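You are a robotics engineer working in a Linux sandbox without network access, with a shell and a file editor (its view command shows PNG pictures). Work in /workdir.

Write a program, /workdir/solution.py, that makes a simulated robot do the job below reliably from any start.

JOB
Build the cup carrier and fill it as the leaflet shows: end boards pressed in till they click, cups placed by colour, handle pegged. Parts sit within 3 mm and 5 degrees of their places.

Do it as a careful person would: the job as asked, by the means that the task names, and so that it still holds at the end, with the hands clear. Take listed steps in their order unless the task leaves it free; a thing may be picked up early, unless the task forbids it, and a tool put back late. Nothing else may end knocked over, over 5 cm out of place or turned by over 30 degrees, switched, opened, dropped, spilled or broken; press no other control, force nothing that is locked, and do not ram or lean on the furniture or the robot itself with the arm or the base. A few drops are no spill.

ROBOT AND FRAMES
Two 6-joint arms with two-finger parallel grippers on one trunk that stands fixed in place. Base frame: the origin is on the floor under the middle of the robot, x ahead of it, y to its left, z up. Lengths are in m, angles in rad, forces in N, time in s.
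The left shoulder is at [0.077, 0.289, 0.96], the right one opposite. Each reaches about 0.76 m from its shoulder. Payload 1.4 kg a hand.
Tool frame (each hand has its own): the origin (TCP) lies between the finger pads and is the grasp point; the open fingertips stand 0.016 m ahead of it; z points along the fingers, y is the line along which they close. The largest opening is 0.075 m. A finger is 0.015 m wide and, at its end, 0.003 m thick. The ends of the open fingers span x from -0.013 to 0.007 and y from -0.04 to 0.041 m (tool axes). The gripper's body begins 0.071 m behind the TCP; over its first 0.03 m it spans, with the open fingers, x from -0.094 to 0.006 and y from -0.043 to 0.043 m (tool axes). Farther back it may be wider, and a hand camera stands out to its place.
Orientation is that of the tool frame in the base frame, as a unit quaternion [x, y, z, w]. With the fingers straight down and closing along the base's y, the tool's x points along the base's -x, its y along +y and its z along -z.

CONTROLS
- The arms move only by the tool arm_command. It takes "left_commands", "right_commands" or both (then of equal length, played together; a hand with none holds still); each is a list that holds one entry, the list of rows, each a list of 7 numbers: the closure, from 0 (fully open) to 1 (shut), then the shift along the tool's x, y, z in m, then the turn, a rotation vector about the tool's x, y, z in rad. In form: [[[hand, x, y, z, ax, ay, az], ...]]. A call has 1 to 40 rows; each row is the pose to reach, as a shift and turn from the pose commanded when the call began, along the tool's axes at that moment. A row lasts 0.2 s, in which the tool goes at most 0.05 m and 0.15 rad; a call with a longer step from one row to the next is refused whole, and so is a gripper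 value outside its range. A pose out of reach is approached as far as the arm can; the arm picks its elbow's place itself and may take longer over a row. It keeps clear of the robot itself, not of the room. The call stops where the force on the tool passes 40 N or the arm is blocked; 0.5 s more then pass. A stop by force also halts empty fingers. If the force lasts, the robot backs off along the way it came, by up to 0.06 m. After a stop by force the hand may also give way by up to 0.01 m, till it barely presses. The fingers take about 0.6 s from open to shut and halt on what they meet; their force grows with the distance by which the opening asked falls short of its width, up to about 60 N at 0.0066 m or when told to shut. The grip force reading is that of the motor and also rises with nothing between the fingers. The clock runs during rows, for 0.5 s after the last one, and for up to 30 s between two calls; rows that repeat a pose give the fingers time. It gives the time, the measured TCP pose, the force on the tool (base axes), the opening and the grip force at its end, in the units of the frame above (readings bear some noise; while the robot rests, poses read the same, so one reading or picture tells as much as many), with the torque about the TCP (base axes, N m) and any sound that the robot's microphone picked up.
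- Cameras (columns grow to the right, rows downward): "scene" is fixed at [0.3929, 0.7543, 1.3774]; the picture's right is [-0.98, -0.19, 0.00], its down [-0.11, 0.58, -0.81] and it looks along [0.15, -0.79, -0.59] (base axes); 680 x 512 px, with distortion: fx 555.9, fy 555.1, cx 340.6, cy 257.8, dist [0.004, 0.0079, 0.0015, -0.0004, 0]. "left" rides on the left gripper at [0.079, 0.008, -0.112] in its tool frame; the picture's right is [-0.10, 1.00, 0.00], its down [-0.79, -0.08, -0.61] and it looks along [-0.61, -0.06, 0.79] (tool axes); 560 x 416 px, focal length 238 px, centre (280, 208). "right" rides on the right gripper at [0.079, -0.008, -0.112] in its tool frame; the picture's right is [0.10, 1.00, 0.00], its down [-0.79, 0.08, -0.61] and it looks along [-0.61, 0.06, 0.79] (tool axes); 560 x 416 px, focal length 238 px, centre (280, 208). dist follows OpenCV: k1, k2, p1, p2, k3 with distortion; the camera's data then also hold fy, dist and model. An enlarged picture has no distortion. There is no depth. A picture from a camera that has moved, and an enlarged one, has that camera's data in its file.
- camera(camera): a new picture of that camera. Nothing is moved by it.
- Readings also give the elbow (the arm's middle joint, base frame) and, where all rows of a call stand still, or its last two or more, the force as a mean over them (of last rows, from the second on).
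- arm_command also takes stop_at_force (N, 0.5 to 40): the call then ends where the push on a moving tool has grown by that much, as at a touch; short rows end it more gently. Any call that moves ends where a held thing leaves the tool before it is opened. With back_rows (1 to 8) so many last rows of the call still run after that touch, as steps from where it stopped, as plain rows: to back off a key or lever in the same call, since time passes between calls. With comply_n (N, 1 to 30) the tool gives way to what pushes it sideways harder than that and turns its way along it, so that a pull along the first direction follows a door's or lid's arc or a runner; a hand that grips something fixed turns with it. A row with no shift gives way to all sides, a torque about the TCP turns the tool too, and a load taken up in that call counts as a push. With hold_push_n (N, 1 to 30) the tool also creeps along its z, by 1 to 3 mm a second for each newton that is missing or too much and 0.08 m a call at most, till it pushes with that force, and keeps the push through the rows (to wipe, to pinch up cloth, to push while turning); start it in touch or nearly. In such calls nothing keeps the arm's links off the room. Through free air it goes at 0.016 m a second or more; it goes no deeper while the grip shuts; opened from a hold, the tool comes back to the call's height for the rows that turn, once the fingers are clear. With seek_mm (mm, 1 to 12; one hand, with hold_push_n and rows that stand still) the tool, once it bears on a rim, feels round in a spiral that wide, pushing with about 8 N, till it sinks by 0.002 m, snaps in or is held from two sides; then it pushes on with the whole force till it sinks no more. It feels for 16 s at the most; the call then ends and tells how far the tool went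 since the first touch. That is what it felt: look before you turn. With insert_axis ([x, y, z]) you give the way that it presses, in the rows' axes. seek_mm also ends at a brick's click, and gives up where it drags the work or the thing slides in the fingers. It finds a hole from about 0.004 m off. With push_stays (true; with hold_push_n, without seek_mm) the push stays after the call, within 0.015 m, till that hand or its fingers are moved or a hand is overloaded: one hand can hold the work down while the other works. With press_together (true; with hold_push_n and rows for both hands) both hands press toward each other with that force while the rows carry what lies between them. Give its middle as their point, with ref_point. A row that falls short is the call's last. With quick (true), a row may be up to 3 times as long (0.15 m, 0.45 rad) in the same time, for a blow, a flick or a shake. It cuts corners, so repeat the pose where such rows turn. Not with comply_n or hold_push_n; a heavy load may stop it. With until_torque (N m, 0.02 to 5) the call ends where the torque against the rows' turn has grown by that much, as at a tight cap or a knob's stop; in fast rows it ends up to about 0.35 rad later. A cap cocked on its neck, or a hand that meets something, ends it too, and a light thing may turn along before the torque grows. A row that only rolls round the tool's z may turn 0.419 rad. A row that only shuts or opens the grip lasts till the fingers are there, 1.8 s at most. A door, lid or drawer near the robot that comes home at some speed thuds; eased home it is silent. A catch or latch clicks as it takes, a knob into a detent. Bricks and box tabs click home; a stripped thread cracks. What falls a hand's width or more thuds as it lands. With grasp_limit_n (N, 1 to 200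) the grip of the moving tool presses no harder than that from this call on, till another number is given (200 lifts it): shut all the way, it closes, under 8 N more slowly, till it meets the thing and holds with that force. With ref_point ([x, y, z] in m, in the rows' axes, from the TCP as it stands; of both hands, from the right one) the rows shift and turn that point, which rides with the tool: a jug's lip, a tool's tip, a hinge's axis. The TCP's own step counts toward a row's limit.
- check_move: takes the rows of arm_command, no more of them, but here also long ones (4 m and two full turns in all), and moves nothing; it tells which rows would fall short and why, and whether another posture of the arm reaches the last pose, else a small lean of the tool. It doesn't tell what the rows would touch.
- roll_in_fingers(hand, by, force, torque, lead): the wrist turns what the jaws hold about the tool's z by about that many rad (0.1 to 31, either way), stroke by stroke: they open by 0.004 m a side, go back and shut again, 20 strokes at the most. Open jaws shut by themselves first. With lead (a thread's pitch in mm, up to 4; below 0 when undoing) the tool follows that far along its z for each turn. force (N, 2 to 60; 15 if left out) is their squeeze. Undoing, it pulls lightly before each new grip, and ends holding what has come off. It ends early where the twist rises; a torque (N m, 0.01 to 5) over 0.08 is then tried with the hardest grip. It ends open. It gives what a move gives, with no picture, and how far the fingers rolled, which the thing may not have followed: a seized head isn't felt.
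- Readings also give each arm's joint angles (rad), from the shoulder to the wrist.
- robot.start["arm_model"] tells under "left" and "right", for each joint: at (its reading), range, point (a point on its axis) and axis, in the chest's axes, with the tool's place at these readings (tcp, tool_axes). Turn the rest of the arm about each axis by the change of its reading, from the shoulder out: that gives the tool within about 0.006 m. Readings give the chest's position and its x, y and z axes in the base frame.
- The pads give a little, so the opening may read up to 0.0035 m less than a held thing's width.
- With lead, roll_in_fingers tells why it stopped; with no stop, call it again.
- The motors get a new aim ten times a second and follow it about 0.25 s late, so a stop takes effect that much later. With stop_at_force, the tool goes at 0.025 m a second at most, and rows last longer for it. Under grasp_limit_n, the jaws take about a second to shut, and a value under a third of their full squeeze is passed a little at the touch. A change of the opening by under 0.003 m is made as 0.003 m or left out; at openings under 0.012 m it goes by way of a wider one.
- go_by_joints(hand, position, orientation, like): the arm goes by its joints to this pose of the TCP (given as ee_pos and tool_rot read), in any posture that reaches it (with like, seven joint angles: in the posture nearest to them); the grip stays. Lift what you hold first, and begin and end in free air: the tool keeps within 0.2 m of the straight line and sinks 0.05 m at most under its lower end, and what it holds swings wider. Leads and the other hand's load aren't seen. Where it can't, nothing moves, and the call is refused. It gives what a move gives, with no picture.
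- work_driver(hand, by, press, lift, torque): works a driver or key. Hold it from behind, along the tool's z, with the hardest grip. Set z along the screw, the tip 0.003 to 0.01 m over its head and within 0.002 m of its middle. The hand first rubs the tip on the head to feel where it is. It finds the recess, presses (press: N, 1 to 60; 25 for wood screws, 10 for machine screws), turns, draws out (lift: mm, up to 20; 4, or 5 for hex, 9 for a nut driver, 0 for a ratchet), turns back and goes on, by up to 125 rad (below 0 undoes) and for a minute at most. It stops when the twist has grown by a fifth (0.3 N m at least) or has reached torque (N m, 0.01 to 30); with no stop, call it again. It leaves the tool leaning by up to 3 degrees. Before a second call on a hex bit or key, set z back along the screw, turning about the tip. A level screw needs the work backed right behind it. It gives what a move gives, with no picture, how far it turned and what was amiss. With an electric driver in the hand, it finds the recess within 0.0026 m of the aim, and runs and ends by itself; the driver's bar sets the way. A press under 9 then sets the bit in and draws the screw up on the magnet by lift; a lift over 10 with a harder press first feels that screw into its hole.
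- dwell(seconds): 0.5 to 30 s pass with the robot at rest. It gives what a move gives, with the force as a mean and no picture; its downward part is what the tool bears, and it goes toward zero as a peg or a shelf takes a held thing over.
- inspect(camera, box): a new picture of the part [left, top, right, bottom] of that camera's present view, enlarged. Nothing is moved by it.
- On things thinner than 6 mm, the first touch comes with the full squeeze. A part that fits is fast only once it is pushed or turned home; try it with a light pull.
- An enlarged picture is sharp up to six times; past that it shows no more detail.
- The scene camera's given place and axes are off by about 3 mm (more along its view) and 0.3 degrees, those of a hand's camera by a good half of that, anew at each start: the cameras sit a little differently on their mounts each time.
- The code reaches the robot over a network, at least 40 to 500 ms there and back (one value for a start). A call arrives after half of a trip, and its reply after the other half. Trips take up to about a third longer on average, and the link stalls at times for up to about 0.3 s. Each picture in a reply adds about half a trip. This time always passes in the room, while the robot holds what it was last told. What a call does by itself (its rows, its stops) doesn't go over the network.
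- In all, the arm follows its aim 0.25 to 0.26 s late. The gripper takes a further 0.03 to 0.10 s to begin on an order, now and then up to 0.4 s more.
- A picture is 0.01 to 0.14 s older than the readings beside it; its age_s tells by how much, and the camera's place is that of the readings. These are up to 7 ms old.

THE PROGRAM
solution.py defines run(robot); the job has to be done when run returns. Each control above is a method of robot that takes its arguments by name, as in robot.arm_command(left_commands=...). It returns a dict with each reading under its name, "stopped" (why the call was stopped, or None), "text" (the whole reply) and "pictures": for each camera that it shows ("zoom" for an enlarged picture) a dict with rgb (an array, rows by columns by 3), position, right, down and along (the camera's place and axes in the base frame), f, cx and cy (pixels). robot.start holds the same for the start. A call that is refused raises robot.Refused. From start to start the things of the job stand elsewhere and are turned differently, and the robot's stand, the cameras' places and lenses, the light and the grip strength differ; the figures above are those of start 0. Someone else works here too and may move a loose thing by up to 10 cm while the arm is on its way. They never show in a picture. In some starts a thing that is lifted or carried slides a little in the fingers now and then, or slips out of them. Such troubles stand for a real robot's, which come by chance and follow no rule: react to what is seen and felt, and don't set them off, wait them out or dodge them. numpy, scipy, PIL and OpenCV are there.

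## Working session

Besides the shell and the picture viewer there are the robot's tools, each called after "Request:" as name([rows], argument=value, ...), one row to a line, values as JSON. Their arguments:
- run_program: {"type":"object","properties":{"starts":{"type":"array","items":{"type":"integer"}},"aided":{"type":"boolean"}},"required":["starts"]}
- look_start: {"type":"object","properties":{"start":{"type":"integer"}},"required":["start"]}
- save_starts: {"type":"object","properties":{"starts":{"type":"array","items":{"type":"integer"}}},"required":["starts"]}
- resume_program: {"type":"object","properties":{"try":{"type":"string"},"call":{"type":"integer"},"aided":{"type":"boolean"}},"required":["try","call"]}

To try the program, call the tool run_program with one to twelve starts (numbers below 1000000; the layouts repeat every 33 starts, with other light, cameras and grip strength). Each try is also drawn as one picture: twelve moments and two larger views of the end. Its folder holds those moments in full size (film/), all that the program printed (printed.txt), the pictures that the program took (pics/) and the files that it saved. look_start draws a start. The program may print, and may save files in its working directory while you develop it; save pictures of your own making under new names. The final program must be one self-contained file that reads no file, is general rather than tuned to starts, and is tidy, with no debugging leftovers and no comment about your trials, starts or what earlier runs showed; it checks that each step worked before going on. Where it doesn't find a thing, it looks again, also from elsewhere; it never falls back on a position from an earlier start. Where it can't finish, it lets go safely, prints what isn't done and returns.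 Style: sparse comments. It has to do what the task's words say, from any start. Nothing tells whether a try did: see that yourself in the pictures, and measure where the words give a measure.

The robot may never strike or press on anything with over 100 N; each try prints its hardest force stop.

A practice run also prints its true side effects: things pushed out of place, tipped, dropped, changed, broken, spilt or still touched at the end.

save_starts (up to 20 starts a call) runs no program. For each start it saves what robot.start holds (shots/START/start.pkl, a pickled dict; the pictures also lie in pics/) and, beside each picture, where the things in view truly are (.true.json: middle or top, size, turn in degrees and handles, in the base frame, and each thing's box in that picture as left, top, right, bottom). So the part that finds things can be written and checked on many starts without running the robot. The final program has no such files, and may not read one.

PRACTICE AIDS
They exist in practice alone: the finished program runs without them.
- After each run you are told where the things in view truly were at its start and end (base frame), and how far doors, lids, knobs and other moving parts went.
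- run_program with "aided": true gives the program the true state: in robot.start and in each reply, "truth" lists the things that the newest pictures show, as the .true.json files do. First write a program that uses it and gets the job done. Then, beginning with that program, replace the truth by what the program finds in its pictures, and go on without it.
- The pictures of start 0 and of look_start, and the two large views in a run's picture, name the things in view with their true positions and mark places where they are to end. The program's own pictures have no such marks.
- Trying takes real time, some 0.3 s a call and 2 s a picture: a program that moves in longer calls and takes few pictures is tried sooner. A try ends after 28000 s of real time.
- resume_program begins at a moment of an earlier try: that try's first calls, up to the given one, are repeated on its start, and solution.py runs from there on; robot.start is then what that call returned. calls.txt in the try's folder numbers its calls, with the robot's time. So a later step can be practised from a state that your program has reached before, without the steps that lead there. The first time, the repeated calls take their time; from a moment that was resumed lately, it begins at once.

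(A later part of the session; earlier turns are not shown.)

```bash
cd /workdir/dev/src; cat d_kin.py e_find.py f_hand.py g_survey.py
```

```text
# ---------------------------------------------------------------- the arm's joints

Q_LOW = np.array([-2.583, -1.536, 0.035, -1.536, 0.035, -2.059])
Q_HIGH = np.array([3.019, 2.059, 3.054, 1.536, 3.107, 2.059])
UPPER_ARM, FOREARM, FOREARM_BEND = 0.264, math.hypot(0.245, 0.06), math.atan2(0.06, 0.245)
WRIST_LINK, WRIST = 0.074, np.array([-0.044, 0.0, -0.1663])


def links(side, q):
    """The frames of the six joints and the tool's pose; side is 1 for the left arm, -1 for the right."""
    steps = [(shift(0.06, 0.3 * side, 0.96), turn(z=-side * q[0])), (shift(x=0.02), turn(y=q[1])),
             (shift(z=UPPER_ARM), turn(y=q[2] - math.pi / 2)), (shift(0.245, 0, 0.06), turn(y=q[3] - math.pi / 2)),
             (shift(z=-WRIST_LINK), turn(x=side * (q[4] - math.pi / 2))), (np.eye(4), turn(z=side * q[5]))]
    frames = list(itertools.accumulate((a @ b for a, b in steps), np.matmul))
    return frames + [frames[-1] @ DOWN @ pose(-WRIST)]


def forward(side, q):
    return links(side, q)[-1]


def joint_rates(side, q):
    frames = links(side, q)
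    axes = np.array([sign * F[:3, k] for F, k, sign in zip(frames, (2, 1, 1, 1, 0, 2), (-side, 1, 1, 1, side, side))])
    arms = frames[-1][:3, 3] - np.array([F[:3, 3] for F in frames[:6]])
    return np.r_[np.cross(axes, arms).T, axes.T]


def backward(side, T, offsets=0.0):
    """Joint angles (elbow up) for one pose or a stack of poses, and how far they stay inside their limits."""
    R = T[..., :3, :3]
    x, y, z = np.moveaxis(T[..., :3, 3] + R @ WRIST - [0.06, 0.3 * side, 0.96], -1, 0)
    az = np.arctan2(y, x)
    c, s = np.cos(az)[..., None], np.sin(az)[..., None]
    M = R @ DOWN[:3, :3]
    radial, sideways, up = c * M[..., 0, :] + s * M[..., 1, :], c * M[..., 1, :] - s * M[..., 0, :], M[..., 2, :]
    pitch = np.arctan2(radial[..., 2], up[..., 2])
    r, h = np.hypot(x, y) - 0.02 + WRIST_LINK * np.sin(pitch), z + WRIST_LINK * np.cos(pitch)
    cos_elbow = (r * r + h * h - UPPER_ARM ** 2 - FOREARM ** 2) / (2 * UPPER_ARM * FOREARM)
    elbow = np.arccos(np.clip(cos_elbow, -1, 1))
    q2 = np.arctan2(r, h) - np.arctan2(FOREARM * np.sin(elbow), UPPER_ARM + FOREARM * np.cos(elbow))
    q3 = elbow + FOREARM_BEND
    q = np.stack([-side * az, q2, q3, pitch + math.pi - q2 - q3,
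                  math.pi / 2 - side * np.arcsin(np.clip(sideways[..., 2], -1, 1)),
                  side * np.arctan2(sideways[..., 0], sideways[..., 1])], -1) - offsets
    return q, np.minimum(np.minimum(q - Q_LOW, Q_HIGH - q).min(-1), 3 * (0.97 - cos_elbow))
# ---------------------------------------------------------------- finding things on the table

CELL = 2 * MM
ANYWHERE = np.array([[0.1, -0.76], [1.0, 0.76]])


def lattice(bounds):
    return np.stack(np.meshgrid(*(np.arange(lo, hi, CELL) for lo, hi in bounds.T), indexing='ij'), -1)


def overhead(views, hue, spots, z, known):
    """A map of the level z: 1 where the views show the hue, -1 where they show another, 0 where unseen."""
    total, weight = np.zeros((2,) + spots.shape[:2], np.float32)
    for view in views:
        T = inv(view.eye.world())
        P = (spots @ T[:3, :2].T + (T[:3, 2] * z + T[:3, 3])).astype(np.float32)
        uv = view.pixels(P).astype(np.float32)
        free = 1 - view.cover(known).astype(np.float32)
        score = (2 * hue_score(view.tone(0.7), hue) - 1) * free
        w = (P[..., 2] > 0.05) * (0.4 / norm(P, axis=-1)) ** 3
        total += w * cv2.remap(score.astype(np.float32), uv, None, cv2.INTER_LINEAR)
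        weight += w * cv2.remap(free, uv, None, cv2.INTER_LINEAR)
    return total / (weight + 0.02)


def table_bounds(views):
    spots = lattice(ANYWHERE)
    cloth = ndimage.binary_opening(overhead(views, 'cloth', spots, TABLE, []) > 0.3, np.ones((7, 7)))
    labels, count = ndimage.label(cloth)
    if not count:
        raise Failed('the table is not in sight')
    sizes = np.bincount(labels.ravel())[1:]
    return np.percentile(spots[np.isin(labels, 1 + np.flatnonzero(sizes > 0.3 * sizes.max()))], [0.2, 99.8], axis=0)


def footprint(root, nodes):
    quads = np.vstack([apply(inv(root.world()) @ n.world(), n.shape.quads) for n in nodes])[..., 1::-1] / CELL
    half = int(norm(quads, axis=-1).max()) + 7
    inner = np.zeros((2 * half + 1,) * 2, np.uint8)
    for quad in np.round((quads + half) * 16).astype(np.int32):
        cv2.fillConvexPoly(inner, quad, 1, shift=4)
    inner = ndimage.binary_fill_holes(inner)
    away = ndimage.distance_transform_edt(~inner)
    ring = (away > 1) & (away < 5.5)
    return (inner / inner.sum() - 0.7 * ring / ring.sum()).astype(np.float32), half


def likely_places(views, root, nodes, known, bounds, level, period):
    """Poses on the table at which the nodes' footprint stands out, best first."""
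    template, half = footprint(root, nodes)
    spots = lattice(bounds + [[-half * CELL], [half * CELL]])
    hue = nodes[0].shape.hue
    seen = overhead(views, hue, spots, TABLE + level,
                    [n for n in known if n.shape.hue == hue or corners(n)[:, 2].max() > TABLE + level])
    best, yaws = np.full((2,) + seen.shape, -1, np.float32)
    for yaw in np.arange(0, period + 1e-6, min(2.5 / half, 0.26)):
        M = cv2.getRotationMatrix2D((half, half), yaw / DEG, 1)
        score = cv2.filter2D(seen, -1, cv2.warpAffine(template, M, template.shape))
        yaws[score > best] = yaw
        best = np.maximum(best, score)
    best[((spots < bounds[0]) | (spots > bounds[1])).any(-1)] = -1
    while best.max() > 0.35:
        k = np.unravel_index(best.argmax(), best.shape)
        yield flat(*spots[k], yaws[k])
        best[norm(spots - spots[k], axis=-1) < 0.014] = -1


def evidence(views, nodes, hiders, fit):
    """From 0 to 1: how well edges and hues bear the nodes out; blur takes some of the hue from a small thing."""
    areas, hues = np.transpose([v.shows(n, hiders) for v in views for n in nodes])
    share, count = fit.support(nodes)
    gain = 1.2 + 7 / math.sqrt(areas.max() + 50)
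    return share * min(1, gain * hues.sum() / (areas.sum() + 1e-6)) * count / (count + 2)


def search(views, root, nodes, known, bounds, level, period, play=spread(8, 0, 0, 5), count=5):
    """Puts `root` where the views show its nodes best, and tells the evidence for that."""
    best = 0.0, root.T
    hiders = known + nodes
    for place in itertools.islice(likely_places(views, root, nodes, known, bounds, level, period), count):
        for yaw in (0, math.pi)[:1 + (period > math.pi)]:
            root.T = place @ turn(z=yaw)
            if any(n.shape is k.shape and norm(n.middle() - k.middle()) < 0.9 * min(n.shape.hi - n.shape.lo)
                   for n in nodes for k in known):
                continue
            chosen = sorted(views, key=lambda v: -v.shows(nodes[len(nodes) // 2], hiders)[0])[:4]
            eyes = {v.eye: v.eye.T for v in chosen if len(chosen) > 1}
            free = {root: play, **dict.fromkeys(eyes, spread(1.5, 1.5, 0.4, 0.4))}
            fit = Fit(chosen, nodes, hiders, free, COARSE)
            best = max(best, (evidence(chosen, nodes, hiders, fit), root.T), key=first)
            settle(eyes)
    root.T = best[1]
    return best[0]
# ---------------------------------------------------------------- one arm with its hand and camera

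OPEN = 0.075
LASH = np.array([2.1, 2.0, 0.8, 0.0, 0.9, 0.8]) * 1e-3
STIFFNESS = np.array([80.0, 80, 80, 20, 20, 20])
FRICTION = np.array([4.9, 3, 7, 5.3, 7.2, 6.6]) * 1e-3
FRICTION_PER_REACH = np.array([0, 25, 0, 0, 0, 0]) * 1e-3
CLOSE_ENOUGH = np.array([1.0, 1.2, 1.5, 2, 3, 3]) * 1e-3
SHAKE, SHAKE_PERIODS = np.array([2.2, 1.6, 2.2, 3, 3, 3]), np.array([4.3, 3.4, 5.2, 3.8, 4.7, 3.1])
ERRORS = np.r_[[0.003] * 3, 0.007, 0.007, 0.003, 0.01, 0.015, 0.015, [0.04] * 3, [0.0014] * 3, [0.002] * 3]


class Hand:
    """Keeps the tool's true pose, from the readings and what the pictures showed to be amiss with them."""

    def __init__(self, robot, name, side):
        self.robot, self.name, self.side = robot, name, side
        self.tool = Node(name, play=spread(2.5, 2.5, 0.4, 0.4))
        self.eye = Node('camera', parent=self.tool)
        self.fingers = [Node('finger', shape, parent=self.tool) for shape in FINGERS]
        self.gripper = self.fingers + [Node('palm', shape, parent=self.tool) for shape in (PALM, BOOM)]
        self.limbs = [Node('limb', shape) for shape in LIMBS]
        self.body = self.gripper + self.limbs
        self.frame, self.offsets, self.slack = np.eye(4), np.zeros(6), np.eye(4)
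        self.way, self.push = np.zeros(6), np.zeros(3)
        self.sag = np.zeros(6)
        self.closure, self.load, self.grasp, self.cloth = 0.0, None, None, None
        self.heard, self.adrift = '', False
        self.read(robot.start)
        self.goal, self.aim = self.q, self.tool.T
        picture = robot.start['pictures'][name]
        self.mount = self.eye.T = inv(self.tool.T) @ camera_pose(picture)
        self.lens = View(picture, self.eye, self.gripper[:3], np.zeros(3))
        self.lens.rgb = None  #DBG

    def set_errors(self, errors):
        errors, shoulder = errors * ERRORS, shift(0.06, 0.3 * self.side, 0.96)
        self.frame, self.offsets = shoulder @ untwist(errors[:6]) @ inv(shoulder), errors[6:12]
        self.eye.T = self.mount @ untwist(errors[12:])

    def pose_at(self, q):
        return self.frame @ forward(self.side, q + self.offsets) @ self.slack

    def joints_for(self, T):
        return backward(self.side, inv(self.frame) @ T @ inv(self.slack), self.offsets)

    def limbs_at(self, q):
        return [self.frame @ F for F in links(self.side, q + self.offsets)[1:4]]

    def read(self, reply):
        """The joint readings are coarse, so the tool's pose is used to sharpen them."""
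        q = np.delete(reply[self.name + '_joint angles'], 2)
        T = pose(reply[self.name + '_ee_pos'], Rotation.from_quat(reply[self.name + '_tool_rot']).as_matrix())
        F, weight = forward(self.side, q), np.array([6, 6, 6, 1, 1, 1])
        miss = np.r_[T[:3, 3] - F[:3, 3], twist(T @ inv(F))[3:]]
        J = joint_rates(self.side, q) * weight[:, None]
        self.q = q + np.linalg.solve(J.T @ J + np.eye(6), J.T @ (miss * weight)) - LASH * self.way
        self.width = float(reply[self.name + '_grip_width'])
        self.force = np.array(reply[self.name + '_ft_force'])
        self.refresh()

    def refresh(self):
        self.tool.T = self.pose_at(self.q)
        for finger, side in zip(self.fingers, (-1, 1)):
            finger.T = shift(y=side * self.width / 2)
        for limb, T in zip(self.limbs, self.limbs_at(self.q)):
            limb.T = T

    def trust(self):
        """Takes the tool's pose, as a fit has left it, for the true one."""
        self.slack = self.slack @ inv(self.pose_at(self.q)) @ self.tool.T

    def hull(self, width):
        return np.vstack([FINGERS[0].dots - EY * width / 2, FINGERS[1].dots + EY * width / 2, PALM.dots, BOOM.dots])

    def ghost(self, q):
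        """The arm and hand as they would stand at these joint angles."""
        return ([Node(n.name, n.shape, self.pose_at(q) @ n.T) for n in self.gripper]
                + [Node('limb', shape, T) for shape, T in zip(LIMBS, self.limbs_at(q))])

    def jump(self, T):
        """Goes by the robot's own path to a pose as it is read; for free air only."""
        q = backward(self.side, T)[0]
        self.way = np.where(abs(q - self.goal) > 0.03, np.sign(q - self.goal), self.way)
        self.read(self.robot.go_by_joints(hand=self.name, position=T[:3, 3].tolist(), like=np.insert(q, 2, 0).tolist(),
                                          orientation=Rotation.from_matrix(T[:3, :3]).as_quat().tolist()))
        self.goal, self.aim, self.adrift = q, T, False

    def send(self, poses, **options):
        rows, last = [], self.aim
        for T in poses:
            step = twist(inv(last) @ T)
            n = int(max(norm(step[:3]) / 0.048, norm(step[3:]) / 0.14)) + 1
            rows += [between(last, T, (k + 1) / n) for k in range(n)]
            last = T
        for k in range(0, len(rows), 40):
            chunk = [[self.closure, *twist(inv(self.aim) @ T).tolist()] for T in rows[k:k + 40]]
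            reply = self.robot.arm_command(**{self.name + '_commands': [chunk]}, **options)
            self.aim = rows[k:k + 40][-1]
            self.read(reply)
            self.heard += ' '.join(line for line in reply['text'].splitlines() if line.startswith('heard'))
            spy_reply(self, reply)  #DBG
            if reply['stopped'] or 'out of reach' in reply['text']:
                self.goal, self.aim, self.push = self.q, forward(self.side, self.q), np.zeros(3)
                self.adrift = True
            if self.load and self.width < min(self.grasp.width / 2, self.grasp.width - 3.5 * MM):
                raise Upset(f'the {self.load.name} slipped out of the {self.name} hand', self.load)
            if reply['stopped'] or 'out of reach' in reply['text']:
                raise Stopped(f'the {self.name} arm was stopped: {reply["stopped"] or "out of reach"}')

    def friction(self, q):
        return FRICTION + FRICTION_PER_REACH * norm(joint_rates(self.side, q)[:3, 0])

    def command(self, q, push):
        q = q + self.sag + joint_rates(self.side, q)[:3].T @ push / STIFFNESS
        return forward(self.side, np.clip(q, Q_LOW + 0.004, Q_HIGH - 0.004))

    def shake(self, push, vigour=1.0, rows=12):
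        """Jiggles all joints just past their friction while pushing lightly, so that a part slips into its seat."""
        t = np.arange(1, rows + 1)[:, None]
        waves = np.sin(2 * math.pi * t / SHAKE_PERIODS + 1e4 * self.q) * np.minimum(np.minimum(t, rows - t) / 2, 1)
        self.push, self.way = np.array(push, float), np.zeros(6)
        self.send([self.command(self.goal + w * vigour * SHAKE * self.friction(self.goal), self.push) for w in waves])

    def drive(self, path, pace=1.0, push=(0, 0, 0), free=True):
        """Eases the joints along a path, leading them by what friction holds back and by what `push` (N) needs."""
        path = np.vstack([self.q if free else self.goal, path])
        path = np.vstack([path[0]] + [np.linspace(a, b, int(abs(b - a).max() / 0.05) + 2)[1:]
                                      for a, b in zip(path, path[1:])])
        poses = [forward(self.side, q) for q in path]
        steps = np.array([twist(inv(a) @ b) for a, b in zip(poses, poses[1:])])
        effort = np.r_[0, np.cumsum(np.maximum(norm(steps[:, :3], axis=1) / 0.035, norm(steps[:, 3:], axis=1) / 0.1)
                                    + 1e-9)] / pace
        u = np.linspace(0, 1, int(max(1.5 * effort[-1], norm(push - self.push) / 2.5)) + 3)[1:]
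        u = u * u * (3 - 2 * u)
        rows = np.array([np.interp(u * effort[-1], effort, column) for column in path.T]).T
        aims, run = [], np.zeros(6)
        for q, change, s in zip(rows, np.diff(np.vstack([path[0], rows]), axis=0), u):
            self.way = np.clip(self.way + change / 2e-3, -1, 1)
            run = np.where(run * change >= 0, run, 0) + change
            drag = self.friction(q) * np.sign(run) * (abs(run) > CLOSE_ENOUGH)
            aims.append(self.command(q + drag, self.push + s * (push - self.push)))
        self.goal, self.push = path[-1], np.array(push, float)
        before = self.q  #DBG
        self.send(aims)
        spy_move(self, before, drag, pace, free)  #DBG
        if free:
            self.sag = self.sag + [0.25, 0.45, 0.45, 0.45, 0.25, 0.25] * np.clip(self.goal - self.q, -0.012, 0.012) * (drag != 0)
            self.sag = np.clip(self.sag, -0.03, 0.03)

    def straight(self, T, start):
        start = self.pose_at(start)
        count = int(norm(T[:3, 3] - start[:3, 3]) / 0.01) + 1
        q = self.joints_for(np.array([between(start, T, (k + 1) / count) for k in range(count)]))[0]
        return np.clip(q, Q_LOW, Q_HIGH)

    def slide(self, T, pace=0.3, push=(0, 0, 0), free=True):
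        self.drive(self.straight(T, self.q if free else self.goal), pace, push, free)

    def relax(self):
        self.goal = self.q
        self.drive(self.q, free=False)

    def press(self, push):
        self.drive(self.goal, push=push, free=False)

    def open(self, width):
        self.closure = float(np.clip(1 - width / OPEN, 0, 1))
        self.send([self.aim] * 2)

    def shut(self, force):
        self.closure = 1.0
        self.send([self.aim] * 5, grasp_limit_n=force)

    def view(self, focus=None, hiders=()):
        """A picture, enlarged about the points `focus` as far as the camera has them in view."""
        size = self.lens.size
        uv = np.array([[0, 0], size]) if focus is None else np.clip(self.lens.project(focus), 0, size)
        part = max((np.ptp(uv, axis=0) + 24) / size)
        if part > 0.9:
            picture = self.robot.camera(camera=self.name)['pictures'][self.name]
        else:
            half = max(part, 0.25) * size / 2
            middle = np.clip((uv.min(0) + uv.max(0)) / 2, half, size - half)
            box = np.round(np.r_[middle - half, middle + half]).astype(int).tolist()
            picture = self.robot.inspect(camera=self.name, box=box)['pictures']['zoom']
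        view = View(picture, self.eye, [*self.lens.body, *hiders], self.cloth)
        view.zoom, self.cloth = view.f / self.lens.f, view.cloth
        return view
# ---------------------------------------------------------------- the first look round

SURVEY = [(0.35, 0.10, 1.01, -10, 6, 0), (0.44, 0.12, 1.04, -15, 28, 0), (0.46, 0.30, 1.04, 0, 28, 0),
          (0.36, 0.34, 1.01, 5, 0, 0), (0.42, 0.24, 0.98, -90, 12, 0), (0.40, 0.12, 1.0, 60, 0, -20),
          (0.33, 0.36, 1.0, -50, 35, 0)]
PARKED = (0.28, 0.48, 1.0, 0, 0, 0)


def stance(hand, numbers):
    return hanging(*np.multiply(numbers, [1, hand.side, 1, hand.side, 1, hand.side]))


def calibrate(hands, base, sightings):
    """Fits the arms' errors and the base's place to sightings (hand, joints, camera pose from the base, doubt)."""
    start = base.T
    weights = [np.linalg.cholesky(inv(0.3 * doubt + np.diag(spread(0.4, 0.4, 0.07, 0.07) ** 2))).T
               for *_, doubt in sightings]

    def misses(x):
        for hand, errors in zip(hands, x[3:].reshape(2, -1)):
            hand.set_errors(errors)
        base.T = start @ flat(*x[:3] * 0.03, 0)
        return np.r_[np.concatenate([keep * W @ twist(inv(base.T @ seen) @ hand.pose_at(q) @ hand.eye.T)
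                                     for (hand, q, seen, _), W, keep in zip(sightings, weights, kept)]), x]

    kept, x = np.ones(len(sightings)), np.zeros(3 + 2 * len(ERRORS))
    while True:
        x = least_squares(misses, x, method='lm', ftol=1e-3).x
        errors = norm(misses(x)[:-len(x)].reshape(-1, 6), axis=1)
        spy('calibration', errors.round(1), round(x @ x))  #DBG
        if errors.max() < 6:
            return kept.sum(), x @ x
        kept[errors.argmax()] = 0


def sighting(hand, q, view, base):
    fit = Fit([view], [base], [base], {view.eye: spread(15, 15, 2, 2)})
    if evidence([view], [base], [base], fit) > 0.65 and fit.support([base])[1] > 40:
        return [(hand, q, inv(base.T) @ view.eye.T, fit.covariance)]
    return []


def survey(hands, base):
    """Takes pictures all over the table, and learns from the base in them how each arm is off."""
    shots, sightings = [], []
    for hand in hands:
        hand.slack = np.eye(4)
        hand.jump(stance(hand, PARKED))
    for hand in hands:
        for numbers in SURVEY:
            hand.jump(stance(hand, numbers))
            shots.append((hand, hand.q, hand.view().freeze()))
        hand.jump(stance(hand, PARKED))
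    for hand in hands:
        for _, q, view in (shot for shot in shots if shot[0] is hand):
            found = Node('base', BASE)
            if search([view], found, [found], [], ANYWHERE * [0.8, 0.45], 0.014, math.pi, spread(15, 15, 4, 5), 3) > 0.75:
                if not sightings:
                    base.T = flat(*found.T[:2, 3], yaw_of(found.T))
                found.T = found.T @ turn(z=0 if found.T[:, 0] @ base.T[:, 0] > 0 else math.pi)
                sightings += sighting(hand, q, view, found)
            if sum(s[0] is hand for s in sightings) > 1:
                break
    for final in (False, False, True):
        if len({s[0] for s in sightings}) < 2:
            return None
        kept, strain = calibrate(hands, base, sightings)
        for hand, q, view in shots:
            view.eye.T = hand.pose_at(q) @ hand.eye.T
        if not final:
            sightings = [s for shot in shots for s in sighting(*shot, base)]
    for hand in hands:
        hand.refresh()
    fair = kept >= max(7, len(sightings) - 2) and strain < 90 and min(
        sum(s[0] is hand for s in sightings) for hand in hands) > 2
    return [view for *_, view in shots] if fair else None
```

```bash
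cd /workdir/dev/src; cat h_stock.py i_space.py j_grasps.py
```

```text
# ---------------------------------------------------------------- what is on the table

SEEN = 0.45
LOOSE = spread(3, 0, 0, 2)
IN_RACK = np.array([2 * MM, 0.5 * MM, 0, 1.5 * DEG, 0, 0.4 * DEG])

# The ways in which a thing may rest: its pose over its foot, the level that shows best (mm), its period in yaw.
RESTS = {BASE: [(shift(), 14, 180)], BAR: [(shift(z=8 * MM), 12, 180)], STAND: [(shift(), 29, 180)],
         PEG: [(shift(z=6.8 * MM) @ turn(y=math.pi / 2), 7, 360), (shift(z=30 * MM), 48, 0)],
         CROSS: [(shift(), 30, 180)], **{shape: [(shift(), 66, 0)] for shape in CUPS.values()}}


def loose(name, shape, T=None):
    return Node(name, shape, RESTS.get(shape, [[None]])[0][0], Node('foot', T=T, play=LOOSE))


def seated(T, parent, play):
    node = Node('seat', T=T, parent=parent, play=play)
    node.seat = T
    return node


def hunt(views, node, known, bounds):
    """Looks for a loose thing; tells the evidence for the place that it gives it."""
    found = []
    for node.T, level, period in RESTS[node.shape]:
        worth = search(views, node.parent, [node], known, bounds, level * MM, period * DEG, spread(8, 0, 0, 8))
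        found.append((worth, node.T, node.parent.T))
    worth, node.T, node.parent.T = max(found, key=first)
    return worth


def find_leaflet(views, leaflet, known, bounds):
    best = 0, None
    spots = lattice(bounds)
    white = overhead(views, 'white', spots, TABLE + 5 * MM, known)
    cloth = np.maximum(overhead(views, 'cloth', spots, TABLE, known), 0)
    for yaw in np.arange(-40, 41, 1.5):
        strip = np.zeros((231, 231), np.float32)
        strip[116:126, 10:221] = 1 / 2110
        strip = cv2.warpAffine(strip, cv2.getRotationMatrix2D((115, 115), yaw, 1), strip.shape)
        score = cv2.filter2D(white, -1, strip) + cv2.filter2D(cloth, -1, strip[::-1, ::-1].copy())
        k = np.unravel_index(score.argmax(), score.shape)
        best = max(best, (score[k], flat(*spots[k], yaw * DEG)), key=first)
    if best[0] > 0:
        leaflet.parent.T = best[1]
        Fit(views, [leaflet], known, {leaflet.parent: spread(10, 0, 0, 3)})
    return best[0]


class Stock:
    """The things of the job, as the survey's pictures show them."""

    def __init__(self, views, base):
        self.bounds, self.base = table_bounds(views), base
        self.rack = loose('rack', RACK)
        names = ['long slat'] * 3 + ['cross slat'] * 2 + ['end board'] * 2
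        self.plates = [Node(name, shape, parent=seated(shift(0, (k - 3) * 36 * MM, 6 * MM), self.rack.parent, IN_RACK))
                       for k, (name, shape) in enumerate(zip(names, [LONG] * 3 + [CROSS] * 2 + [END] * 2))]
        self.cups = [loose(hue + ' cup', CUPS[hue]) for hue in ('green', 'blue', 'white') for _ in range(2)]
        self.bar, self.stand = loose('handle bar', BAR), loose('peg block', STAND)
        self.leaflet, self.pegs = loose('leaflet', LEAFLET), [loose('peg', PEG) for _ in range(2)]
        self.things, self.all = [base], [base]
        self.enter(search(views, self.rack.parent, self.plates, self.things, self.bounds, 0.04, 2 * math.pi),
                   self.rack, *self.plates)
        self.enter(find_leaflet(views, self.leaflet, self.things, self.bounds), self.leaflet)
        for node in [*self.cups, self.bar, self.stand, *self.pegs]:
            self.enter(hunt(views, node, self.things, self.bounds), node)

    def enter(self, worth, *nodes):
        spy(nodes[0].name, round(worth, 2), nodes[0].middle())  #DBG
        self.all += nodes
        self.things += nodes if worth > SEEN else ()
# ---------------------------------------------------------------- where a hand can go

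FAR_OFF = 0.03
TIGHT = 3.5 * MM


class Space:
    """How far a hand, with what it carries, stays from the things, the table and the rest of the robot."""

    def __init__(self, hand, things, other=None):
        self.hand, self.shyness = hand, 0.05
        self.things = tree_of(*(n.dots() for n in things))
        self.other = other and tree_of(*(n.dots() for n in other.body))
        self.trunk = tree_of(TRUNK.dots)

    def arm(self, q):
        return np.vstack([apply(T, s.dots) for s, T in zip(LIMBS, self.hand.limbs_at(q))])

    def apart(self, q, hull):
        """How much farther from the other arm this one is than it has to be."""
        return nearest(self.other, np.vstack([apply(self.hand.pose_at(q), hull[::3]), self.arm(q)]), self.shyness)

    def gap(self, q, hull, floor=TABLE):
        X = apply(self.hand.pose_at(q), hull)
        return min(X[:, 2].min() - floor, nearest(self.things, X), nearest(self.things, self.arm(q)),
                   nearest(self.trunk, X[::3], 0.015), self.apart(q, hull) if self.other else FAR_OFF)

    def passes(self, path, hull, least):
        legs = [np.linspace(a, b, int(abs(b - a) @ [30, 30, 25, 18, 15, 8]) + 2) for a, b in zip(path, path[1:])]
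        return all(self.gap(q, hull) >= least for q in sorted(np.vstack([path[0], *legs]), key=lambda q: q[1] * 977 % 1))


def tree_of(*clouds):
    return cKDTree(np.vstack(clouds), balanced_tree=False, compact_nodes=False)


def nearest(tree, X, margin=0.0):
    bound = FAR_OFF + margin
    for points in (X[::13], X):
        bound = min(bound, tree.query(points, distance_upper_bound=bound)[0].min())
    return bound - margin


def raised(hand, q, height):
    """Joint angles that take the tool straight up, or as nearly so as the wrist allows."""
    T = shift(z=height) @ hand.pose_at(q)
    outward = np.cross(unit((T[:3, 3] - hand.limbs_at(q)[0][:3, 3]) * [1, 1, 0]), EZ)
    tilts = [pose(T[:3, 3], pose(r=outward * a)[:3, :3] @ T[:3, :3]) for a in np.arange(0, 0.9, 0.03)]
    joints, margin = hand.joints_for(np.array(tilts))
    return joints[np.argmax(margin > 0.03)] if margin.max() > 0.03 else q


def route(space, start, goal, hull):
    """A clear way as up to three legs of joint-space stations (up, across, down), or None."""
    random, gaps = np.random.default_rng(0), [space.gap(q, hull) for q in (start, goal)]
    columns = [[q] + [raised(space.hand, q, h) for h in (0.035, 0.07, 0.11, 0.15, 0.2)] for q in (start, goal)]
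    for least in (0.025, 0.015, 0.008):
        if space.passes([start, goal], hull, least if min(gaps) > least else 0.012):
            return [], [goal], []
        ups, downs = ([column[:k + 1] for k, q in enumerate(column) if space.gap(q, hull) >= least
                       and space.passes(column[:k + 1], hull, min(0.6 * gap, gap - 2 * MM, least))]
                      for column, gap in zip(columns, gaps))
        pairs = sorted(itertools.product(ups, downs), key=lambda p: len(p[0]) + len(p[1]))
        for k, (up, down) in enumerate(pairs + pairs[::-1][:3] * 12):
            via = (up[-1] + down[-1]) / 2 + (k >= len(pairs)) * random.normal([0, -0.3, 0, 0.1, 0, 0], 0.25)
            across = [np.clip(via, Q_LOW + 0.03, Q_HIGH - 0.03), down[-1]]
            if space.passes([up[-1], *across], hull, least):
                return up[1:], across, down[-2::-1]
    return None
# ---------------------------------------------------------------- how each part is taken and put in

class Grasp:
    def __init__(self, T, width, cost, fitting=True):
        self.T, self.width, self.cost, self.fitting = T, width * MM, cost, fitting


class Kind:
    """A part's grasps, spare opening (taking, leaving), grip force, symmetry and the stroke that puts it in.

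    `mouths` are the distances from home at which it meets an opening, `push` is the force that seats it,
    `play` how loosely it then sits and `leeway` how far off (mm) any of its corners may end."""

    def __init__(self, grasps, spare, squeeze, turns, mouths, push, play, leeway, way=-EZ):
        self.grasps, self.spare, self.squeeze = grasps, np.array(spare) * MM, squeeze
        self.turns = np.array([turn(z=2 * math.pi * k / turns) for k in range(turns)])
        self.mouths, self.push, self.way = np.array(mouths) * MM, push, way
        self.play, self.leeway = np.r_[np.array(play[:3]) * MM, np.array(play[3:]) * DEG], leeway * MM


def by_the_tips(x, low, lean, heading=0):
    """A grasp whose lower fingertip corner is at the height `low`, with the tips' middle at x along its heading."""
    T = hanging(0, 0, 0, 0, lean)
    tips = apply(T, [[6.5 * MM, 0, 16 * MM], [-5 * MM, 0, 16 * MM]])
    return turn(z=heading * DEG) @ shift(x * MM - tips[:, 0].mean(), 0, low * MM - tips[:, 2].min()) @ T


HOVER = 0.045
CUP = Kind([Grasp(by_the_tips(-3 + lean / 5, 56, lean), 48.6, abs(lean - 12) / 20) for lean in (-12, 0, 12, 23, 34, 44)]
           + [Grasp(by_the_tips(-3 + lean / 5, 50, lean), 48.6, lean / 20, False) for lean in (53, 62)],
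           (18, 6), 25, 24, [42], 0, (2, 2, 0.5, 0.3, 0.3, 0), 1.9)
KINDS = {
    LONG: Kind([Grasp(by_the_tips(x, 28, lean), 6, abs(x) / 30 + abs(lean - 5) / 25)
                for x in (-62, 0, 58) for lean in (-15, 0, 10, 20, 32, 42)],
               (18, 14), 60, 2, [8], 5, (0.8, 0.5, 0.7, 3, 0.4, 0.3), 2.8),
    CROSS: Kind([Grasp(by_the_tips(x - 6 + lean / 3, 28, lean), 8, 1 + abs(lean - 5) / 25)
                 for x in (-31, 31) for lean in (-15, -5, 5, 18, 30, 42)]
                + [Grasp(by_the_tips(x, 32, lean), 8, 2) for x, lean in ((30, -15), (35, -7), (39, 0), (-33, 52))]
                + [Grasp(by_the_tips(x, 22, lean), 8, 2, False) for x, lean in ((55, -10), (58, 0), (64, 15), (-55, 45))],
                (10, 10), 200, 2, [42, 21], 8, (0.8, 0.6, 0.8, 1.5, 0.5, 0.5), 2.5),
    END: Kind([Grasp(by_the_tips(-4 + lean / 3, low, lean), 8, abs(lean - 5) / 20 + 0.3 * (low < 90))
               for low in (72, 96) for lean in (-15, -7, 0, 8, 16, 26)]
              + [Grasp(by_the_tips(-3 + lean / 4, 103, lean, 90), 37, 1.5 + abs(lean - 15) / 20)
                 for lean in (-10, 0, 10, 20, 30, 40)],
              (13, 13), 200, 2, [42, 21, 8], 32, (0.5, 0.5, 0.7, 0.6, 0.3, 0.3), 3),
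    BAR: Kind([Grasp(by_the_tips(-109 + lean / 30, -5.5, lean), 14, abs(lean - 35) / 15) for lean in (35, 42)]
              + [Grasp(by_the_tips(108, -5.5, lean, 180), 14, abs(lean) / 15) for lean in (-20, -10, 0, 10)]
              + [Grasp(by_the_tips(x, -5.5, lean), 14, abs(x) / 50 + lean / 30, False)
                 for x in (-100, -50, 0) for lean in (0, 15, 30, 42)],
              (22, 12), 200, 2, [219, 33], 0, (4, 0.6, 0.7, 1.5, 0.3, 0.3), 1.8, EX),
    PEG: Kind([Grasp(hanging(0, 0, 19 * MM, 0, lean) @ shift(x=0.5 * MM, z=-11.5 * MM), 13.6, abs(lean) / 60)
               for lean in (-120, -105, -90, -72, -58, -48, -20, 0, 20, 40, 48, 58, 68, 78, 90, 105, 120)]
              + [Grasp(hanging(0, 0, z * MM, 0, lean) @ turn(z=roll * DEG) @ shift(z=-11.5 * MM), width, 2, False)
                 for z, lean, roll, width in ((6, 90, 0, 13.6), (6, -90, 0, 13.6), (6, 120, 0, 13.6),
                                              (0.5, 90, 90, 49), (0.5, 90, -90, 49))],
              (13, 8), 40, 24, [24], 0, (0.5, 0.5, 3, 1, 1, 0), 2),
    **{shape: CUP for shape in CUPS.values()}}

# The leaflet: where the parts go on the base, and the pegs on the bar.
PLACES = {
    LONG: [shift(0, y * MM, 6 * MM) for y in (-PITCH, 0, PITCH)],
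    CROSS: [flat(x * MM, 0, math.pi / 2, 14 * MM) for x in (-31, 31)],
    END: [flat(x * MM, 0, math.pi / 2, 6 * MM) for x in (-93, 93)],
    **{CUPS[hue]: [shift(x * MM, 31 * MM, 14 * MM), shift(-x * MM, -31 * MM, 14 * MM)]
       for hue, x in (('blue', -PITCH), ('green', PITCH), ('white', 0))},
    BAR: [shift(z=(6 + HOLE_Z) * MM)],
    PEG: [shift(x * MM, 0, 8 * MM) for x in (-PEG_X, PEG_X)]}


class Option:
    """One way to be at a part: its pose as the grasp takes it, and the joint angles along the stroke that leads there."""

    def __init__(self, part, joints, cost):
        self.part, self.joints, self.cost, self.gap = part, joints, cost, None


def alike(shape, poses):
    """All the poses that a part can't be told apart in; a lying peg is also taken a little from the side."""
    turns = KINDS[shape].turns
    if shape is PEG and poses[0][2, 2] < 0.7:
        level = [T @ turn(z=math.atan2(T[2, 1], T[2, 0])) for T in poses]
        return np.array([T @ turn(z=(half + roll) * DEG) for T in level for half in (0, 180) for roll in (0, -12, 12)])
    return np.array([T @ R for T in poses for R in turns])


def strokes(shape, poses, grasp, fitting):
    """The tool's poses on its way to each of the part's poses, from home backward."""
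    kind = KINDS[shape]
    length = kind.mouths[0] + 0.02 if fitting else HOVER
    backs = -length * poses[:, :3, :3] @ kind.way if fitting else np.tile(length * EZ, (len(poses), 1))
    tools = np.repeat((poses @ grasp.T)[:, None], int(length / 0.04) + 2, 1)
    tools[..., :3, 3] += np.linspace(0, 1, tools.shape[1])[:, None] * backs[:, None]
    return tools


def awkwardness(hand, tools):
    joints, margin = hand.joints_for(tools)
    margin, wrist = margin.min(-1), abs(joints[..., 4:] - [math.pi / 2, 0]).max(-2)
    return joints, np.where(margin > 0.06, 10 * np.maximum(0.3 - margin, 0) + wrist @ [0.8, 0.3], np.inf)


def tightness(gap):
    return np.inf if gap < TIGHT else 0.025 / gap - 0.025 / FAR_OFF


def lowness(height):
    return np.inf if height < -MM else 0.6 * max(0, 2 - height / MM)


def reach(spaces, shape, poses, fitting=False, only=None):
    """For each (hand, grasp) that can get at a part in one of these poses, the best way of doing so."""
    kind, poses, found = KINDS[shape], alike(shape, poses), {}
    for space, grasp in [(s, g) for s in spaces for g in dict.fromkeys(kind.grasps + [s.hand.grasp] * bool(s.hand.load))]:
        if fitting > grasp.fitting or (only is not None and (space.hand, grasp) not in only):
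            continue
        hull = space.hand.hull(grasp.width + kind.spare[int(fitting)])
        choices = [Option(*o) for o in zip(poses, *awkwardness(space.hand, strokes(shape, poses, grasp, fitting)))]
        while (best := min(choices, key=lambda o: o.cost)).cost < np.inf and best.gap is None:
            best.gap = space.gap(best.joints[0], hull, TABLE - 0.02)
            if best.gap > TIGHT:
                best.gap = min([best.gap] + [space.gap(q, hull, TABLE - 0.02) for q in best.joints[1:]])
            best.cost += tightness(best.gap) + lowness(apply(best.part @ grasp.T, hull)[:, 2].min() - TABLE)
        if best.cost < np.inf:
            found[space.hand, grasp] = best
    return found


def pair(picks, puts):
    """The best (cost, hand, grasp, pick, put) with one grasp for both."""
    plans = [(pick.cost + grasp.cost + puts[hand, grasp].cost, hand, grasp, pick, puts[hand, grasp])
             for (hand, grasp), pick in picks.items() if (hand, grasp) in puts]
    return min(plans, key=first, default=(np.inf, None, None, None, None))


def outlook(places, shape, T, partners, around=None):
    """For each of many places on the table, the least cost of getting at a part that is at T in its frame.

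    `partners` gives the (hand, grasp) in question and what each costs elsewhere; `around` holds what is in the way."""
    kind, fitting, best, fixed = KINDS[shape], around is not None, np.full(len(places), np.inf), {}
    for (hand, grasp), extra in partners.items():
        tools = strokes(shape, alike(shape, [T]), grasp, fitting)
        if grasp not in fixed:
            hulls = [apply(tool, hand.hull(grasp.width + kind.spare[int(fitting)])) for tool in tools[:, 0]]
            fixed[grasp] = np.array([tightness(nearest(around, X)) if fitting else lowness(X[:, 2].min())
                                     for X in hulls])
        clear = fixed[grasp] < np.inf
        if clear.any():
            ends = places[:, None, None] @ tools[clear][:, [0, -1]]
            wrist = ends[..., :2, 3] + ends[..., :2, :3] @ WRIST
            cramped = ((wrist[..., 0] < 0.17) & (abs(wrist[..., 1]) < 0.29)).any(-1)
            costs = np.where(cramped, np.inf, awkwardness(hand, ends)[1]) + fixed[grasp][clear]
            best = np.minimum(best, costs.min(1) + grasp.cost + extra)
    return best


class Floor:
    """How much room the things and the table's edges leave at each spot of the table."""

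    def __init__(self, things, bounds):
        self.bounds = bounds
        self.tree = tree_of(np.unique(np.round(np.vstack([n.dots() for n in things])[:, :2] / CELL), axis=0) * CELL)

    def room(self, places, outline):
        X = np.einsum('pij,kj->pki', places[:, :2, :3], outline) + places[:, None, :2, 3]
        edges = np.minimum(X - self.bounds[0], self.bounds[1] - X).min((1, 2)) + 0.008
        return np.minimum(self.tree.query(X, distance_upper_bound=0.08)[0].min(1), edges)

    def places(self, bounds, gap, yaws, outline, least):
        spots = itertools.product(*(np.arange(lo, hi, gap) for lo, hi in np.transpose(bounds)), yaws)
        places = np.array([flat(*spot) for spot in spots])
        return places[self.room(places, outline) > least]


def sparse(X, gap):
    return X[np.unique(np.round(X[:, :2] / gap), axis=0, return_index=True)[1]]
```

```bash
cd /workdir/dev/src; cat k_cell.py
```

```text
# ---------------------------------------------------------------- the two hands among the things

SLIPS = [shift(z=(10 + z) * MM) @ turn(y=a * DEG) @ shift(z=-10 * MM) for a in (0, -7, 7, -18, 18, -35, 35) for z in (0, 13)]
IN_PLANE = np.array([1, 0, 1, 0, 1, 0])
SLIPPING = np.array([6 * MM, 1 * MM, 6 * MM, 0.7 * DEG, 6 * DEG, 0.7 * DEG])


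def has_slid(T, least):
    """Whether a pose differs from none by more than so many mm or degrees."""
    return max(norm(twist(T)[:3]) / MM, norm(twist(T)[3:]) / DEG) > least


class Cell:
    """Moves the hands about and keeps what is known of the things up to date."""

    def __init__(self, robot):
        self.hands = [Hand(robot, 'left', 1), Hand(robot, 'right', -1)]
        self.things, self.stock, self.bounds = [], [], ANYWHERE

    def other(self, hand):
        return self.hands[hand is self.hands[0]]

    def family(self, node):
        """The things that share a foot with this one, and so move with it."""
        return [n for n in self.things if n.chain()[-1] is node.chain()[-1]]

    def space(self, hand, without=(), shy=True):
        things = [n for n in self.things if n not in (*without, hand.load)]
        return Space(hand, things, self.other(hand) if shy else None)

    def spaces(self, *without):
        return [self.space(hand, without, shy=False) for hand in self.hands]

    def way_to(self, hand, goal):
        hull, space = hand.hull(hand.width), self.space(hand)
        if hand.load:
            hull = np.vstack([hull, apply(inv(hand.tool.T), hand.load.dots())])
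        legs = route(space, hand.q, goal, hull)
        if legs is None and (apart := space.apart(hand.q, hull)) < 0.01:
            space.shyness += apart - 0.01
            legs = route(space, hand.q, goal, hull)
        return legs

    def follow(self, hand, legs):
        for leg, pace in zip(legs, (0.6, 1, 0.45)):
            if leg:
                start = hand.q
                hand.drive(leg, pace)
                if norm(hand.tool.T[:3, 3] - hand.pose_at(leg[-1])[:3, 3]) > 0.025:
                    hand.drive(leg[-2::-1] + [start], 0.5)
                    raise Upset(f'the {hand.name} hand was held up on its way')
        if hand.adrift:
            hand.jump(hand.aim)

    def try_travel(self, hand, goal):
        legs = self.way_to(hand, goal)
        if legs is not None:
            spy('travel', hand.name, [len(leg) for leg in legs])  #DBG
            self.follow(hand, legs)
        return legs is not None

    def travel(self, hand, goal):
        hand.slack = between(np.eye(4), hand.slack, 0.6)
        hand.refresh()
        if not self.try_travel(hand, goal):
            self.park(self.other(hand))
            if not self.try_travel(hand, goal):
                raise Upset(f'the {hand.name} hand has no clear way')

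    def parked(self, hand):
        return norm(hand.tool.T[:3, 3] - stance(hand, PARKED)[:3, 3]) < 0.04

    def park(self, hand):
        if not self.parked(hand) and not self.try_travel(hand, backward(hand.side, stance(hand, PARKED))[0]):
            raise Upset(f'the {hand.name} hand has no clear way back')

    def make_room(self, hand, joints):
        space = self.space(hand)
        space.things = space.other
        if min(space.gap(q, hand.hull(OPEN), 0) for q in joints) < 0.018:
            self.park(self.other(hand))

    def look(self, sights, subject, guesses=()):
        """Takes a picture for each (hand, points to show) and fits the hands and the things near them to these."""
        views = [hand.view(focus, self.other(hand).body) for hand, focus in sights]
        spy_look(self, views, sights, subject, guesses)  #DBG
        return self.match(views, sights, subject, guesses)

    def match(self, views, sights, subject, guesses):
        centre = np.vstack([focus for _, focus in sights]).mean(0)
        nodes = [n for n in self.things if n.shape is not LEAFLET and norm(n.middle() - centre) < n.shape.radius + 0.12]
        free = {m: m.play for n in nodes + [hand.tool for hand, _ in sights] for m in n.chain() if m.play is not None}
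        before = {n: n.T for n in free}
        priors = {n: T for n, T in before.items() if n.seat is None}
        held = any(hand.load is subject for hand in self.hands)

        def attempt(start, stages):
            settle(start)
            fit = Fit(views, nodes, self.things, free, stages, priors)
            shares = [fit.support(nodes, view)[0] for view in views]
            merit = np.mean(shares) + 0.5 * fit.support([subject])[0] - 2e-4 * fit.cost
            return merit, min(shares), fit, {n: n.T for n in free}

        tries = [attempt(before, FINE), attempt(before, COARSE)]
        if max(tries, key=first)[1] < 0.7 or max(tries, key=first)[2].support([subject])[0] < 0.55:
            tries.append(attempt(before, WIDE))
        _, _, fit, poses = max(tries, key=first)
        settle(poses)
        share = fit.support([subject])[0]
        if held and share < max(0.55, subject.share - 0.05):
            guesses = SLIPS
        if self.reconsider(views, subject, guesses, held, share):
            _, _, fit, poses = attempt({n: n.T for n in free}, FINE)
        spy('look', [round(v.zoom, 1) for v in views], [round(fit.support(nodes, v)[0], 2) for v in views], round(fit.cost), *[tw(inv(before[h.tool]) @ h.tool.T) for h, _ in sights], [round(t[0], 2) for t in tries], round(share, 2), [round(fit.support([subject], v)[0], 2) for v in views])  #DBG
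        spy_fit(self, views, fit, subject)  #DBG
        subject.share = fit.support([subject])[0]
        for node in nodes:
            family = self.family(node)
            if node is family[0] and node.shape not in (RACK, STAND) and node.chain()[-1].name == 'foot':
                astray = fit.support(family)[1] > 15 and evidence(views, family, self.things, fit) < 0.25
            else:
                astray = node is subject and fit.support([node])[1] > 15 and subject.share < 0.3
            if astray:
                settle(before)
                raise Upset(f'the {node.name} is not where it was', None if held and node is subject else node)
        for hand in self.hands:
            hand.trust()
        return fit

    def reconsider(self, views, part, guesses, held, share):
        """Tries other ways in which a part may sit in its seat or in the fingers; tells whether one is better."""
        seat, tries = part.parent, [(share + 0.04, part.parent.T)]
        for guess in guesses:
            seat.T = seat.seat @ guess
            fit = Fit(views, [part], self.things, {seat: SLIPPING if held else seat.play}, COARSE, held and {seat: seat.T})
            share, count = fit.support([part])
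            tries.append((share * (count > 15 and (not held or has_slid(inv(seat.seat) @ seat.T, 5))), seat.T))
        seat.T = max(tries, key=first)[1]
        better = seat.T is not tries[0][1]
        if better and held:
            seat.seat = untwist(twist(seat.T) * IN_PLANE)
        if better: spy('reconsidered', tw(tries[0][1]), tw(seat.T), [round(t[0], 2) for t in tries])  #DBG
        return better

    def watch(self, hand, points, worker_joints):
        """Takes a hand to where its camera sees the points from another side than the working hand's does."""
        worker, centre = self.other(hand), points.mean(0)
        ghosts = [n for q in worker_joints for n in worker.ghost(q)]
        own = unit(centre - worker.eye.world()[:3, 3])
        eye, hull = hand.eye.T, hand.hull(hand.width)
        ahead = [shift(*-(eye[:3, 3] + distance * unit(np.array([-0.24, side, 1]))))
                 for distance in (0.25, 0.3, 0.37) for side in (-0.4, 0, 0.4)]
        tools = np.array([hanging(*centre, heading, lean, sway) for heading in range(-120, 121, 15)
                          for lean in (10, 25, 40, 52, 63) for sway in (-20, 0, 20)])
        tools = np.vstack([(tools[:, None] @ np.array(ahead)).reshape(-1, 4, 4), [hand.tool.T]])
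        joints, margin = hand.joints_for(tools)
        sight = centre - (tools @ eye)[:, :3, 3]
        cost = (2 * abs(unit(sight) @ own) ** 2 + 4 * norm(sight, axis=1) + 2 * abs(unit(sight)[:, 2] + 0.5)
                + 0.1 * abs(joints - hand.q).sum(1))
        cost[-1] -= 0.3
        space, choices = self.space(hand, shy=False), []
        space.other = tree_of(*(n.dots() for n in ghosts))
        for k in [k for k in np.argsort(cost) if margin[k] > 0.1][:500]:
            if len(choices) > 5 and cost[k] > min(choices)[0]:
                break
            if space.gap(joints[k], hull) > 0.02:
                hand.tool.T = tools[k]
                choices.append((cost[k] + 4 - 4 * hand.lens.sees(points, self.things + ghosts[:7], 6 * MM).mean(), k))
        hand.refresh()
        for _, k in sorted(choices)[:8]:
            spy('watch', round(_, 1), k, sight[k])  #DBG
            if k == len(tools) - 1 or self.try_travel(hand, joints[k]):
                return True
        self.park(hand)
        return False

    def outlooks(self, spot):
        """Pictures from the free hands: from where they are, then from the stances that face the spot best."""
        hands = [hand for hand in self.hands if not hand.load]
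        stances = [(hand, stance(hand, numbers)) for hand in hands for numbers in SURVEY]
        stances.sort(key=lambda s: norm(apply(inv(s[1] @ s[0].eye.T), spot) * [1, 1, 0.5]))
        for hand, T in [(min(hands, key=lambda h: norm(h.tool.T[:3, 3] - spot)), None)] + stances:
            if T is not None:
                goal = backward(hand.side, T)[0]
                self.make_room(hand, [goal])
                if not self.try_travel(hand, goal):
                    continue
                hand.slack = np.eye(4)
                hand.refresh()
            yield hand.view(hiders=self.other(hand).body).freeze()

    def find_again(self, node):
        """Looks for a thing, with all that rests on it, first near where it was and then all over the table."""
        foot = node.chain()[-1]
        family = [n for n in self.stock if n.chain()[-1] is foot]
        known = [n for n in self.things if n not in family]
        spot, views = foot.T[:3, 3], []
        near = np.clip(spot[:2] + [[-0.16], [0.16]], *self.bounds) if node in self.things else self.bounds
        for view in self.outlooks(spot):
            views.append(view)
            bounds, was = near if len(views) < 6 else self.bounds, {node: node.T, foot: foot.T}
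            if len(family) == 1 and node.shape in RESTS:
                worth = hunt(views, node, known, bounds)
            else:
                wood = [n for n in family if n.shape.hue == 'wood']
                worth = search(views, foot, wood, known, bounds, 0.04 if len(wood) > 2 else 0.014, 2 * math.pi)
            spy('again', node.name, len(views), round(worth, 2), node.middle())  #DBG
            spy_views(views, family, known)  #DBG
            if worth > max(SEEN, 0.65 - 0.04 * len(views)):
                self.things += [n for n in family if n not in self.things]
                return
            settle(was)
        raise Failed(f'the {node.name} was not found')
```

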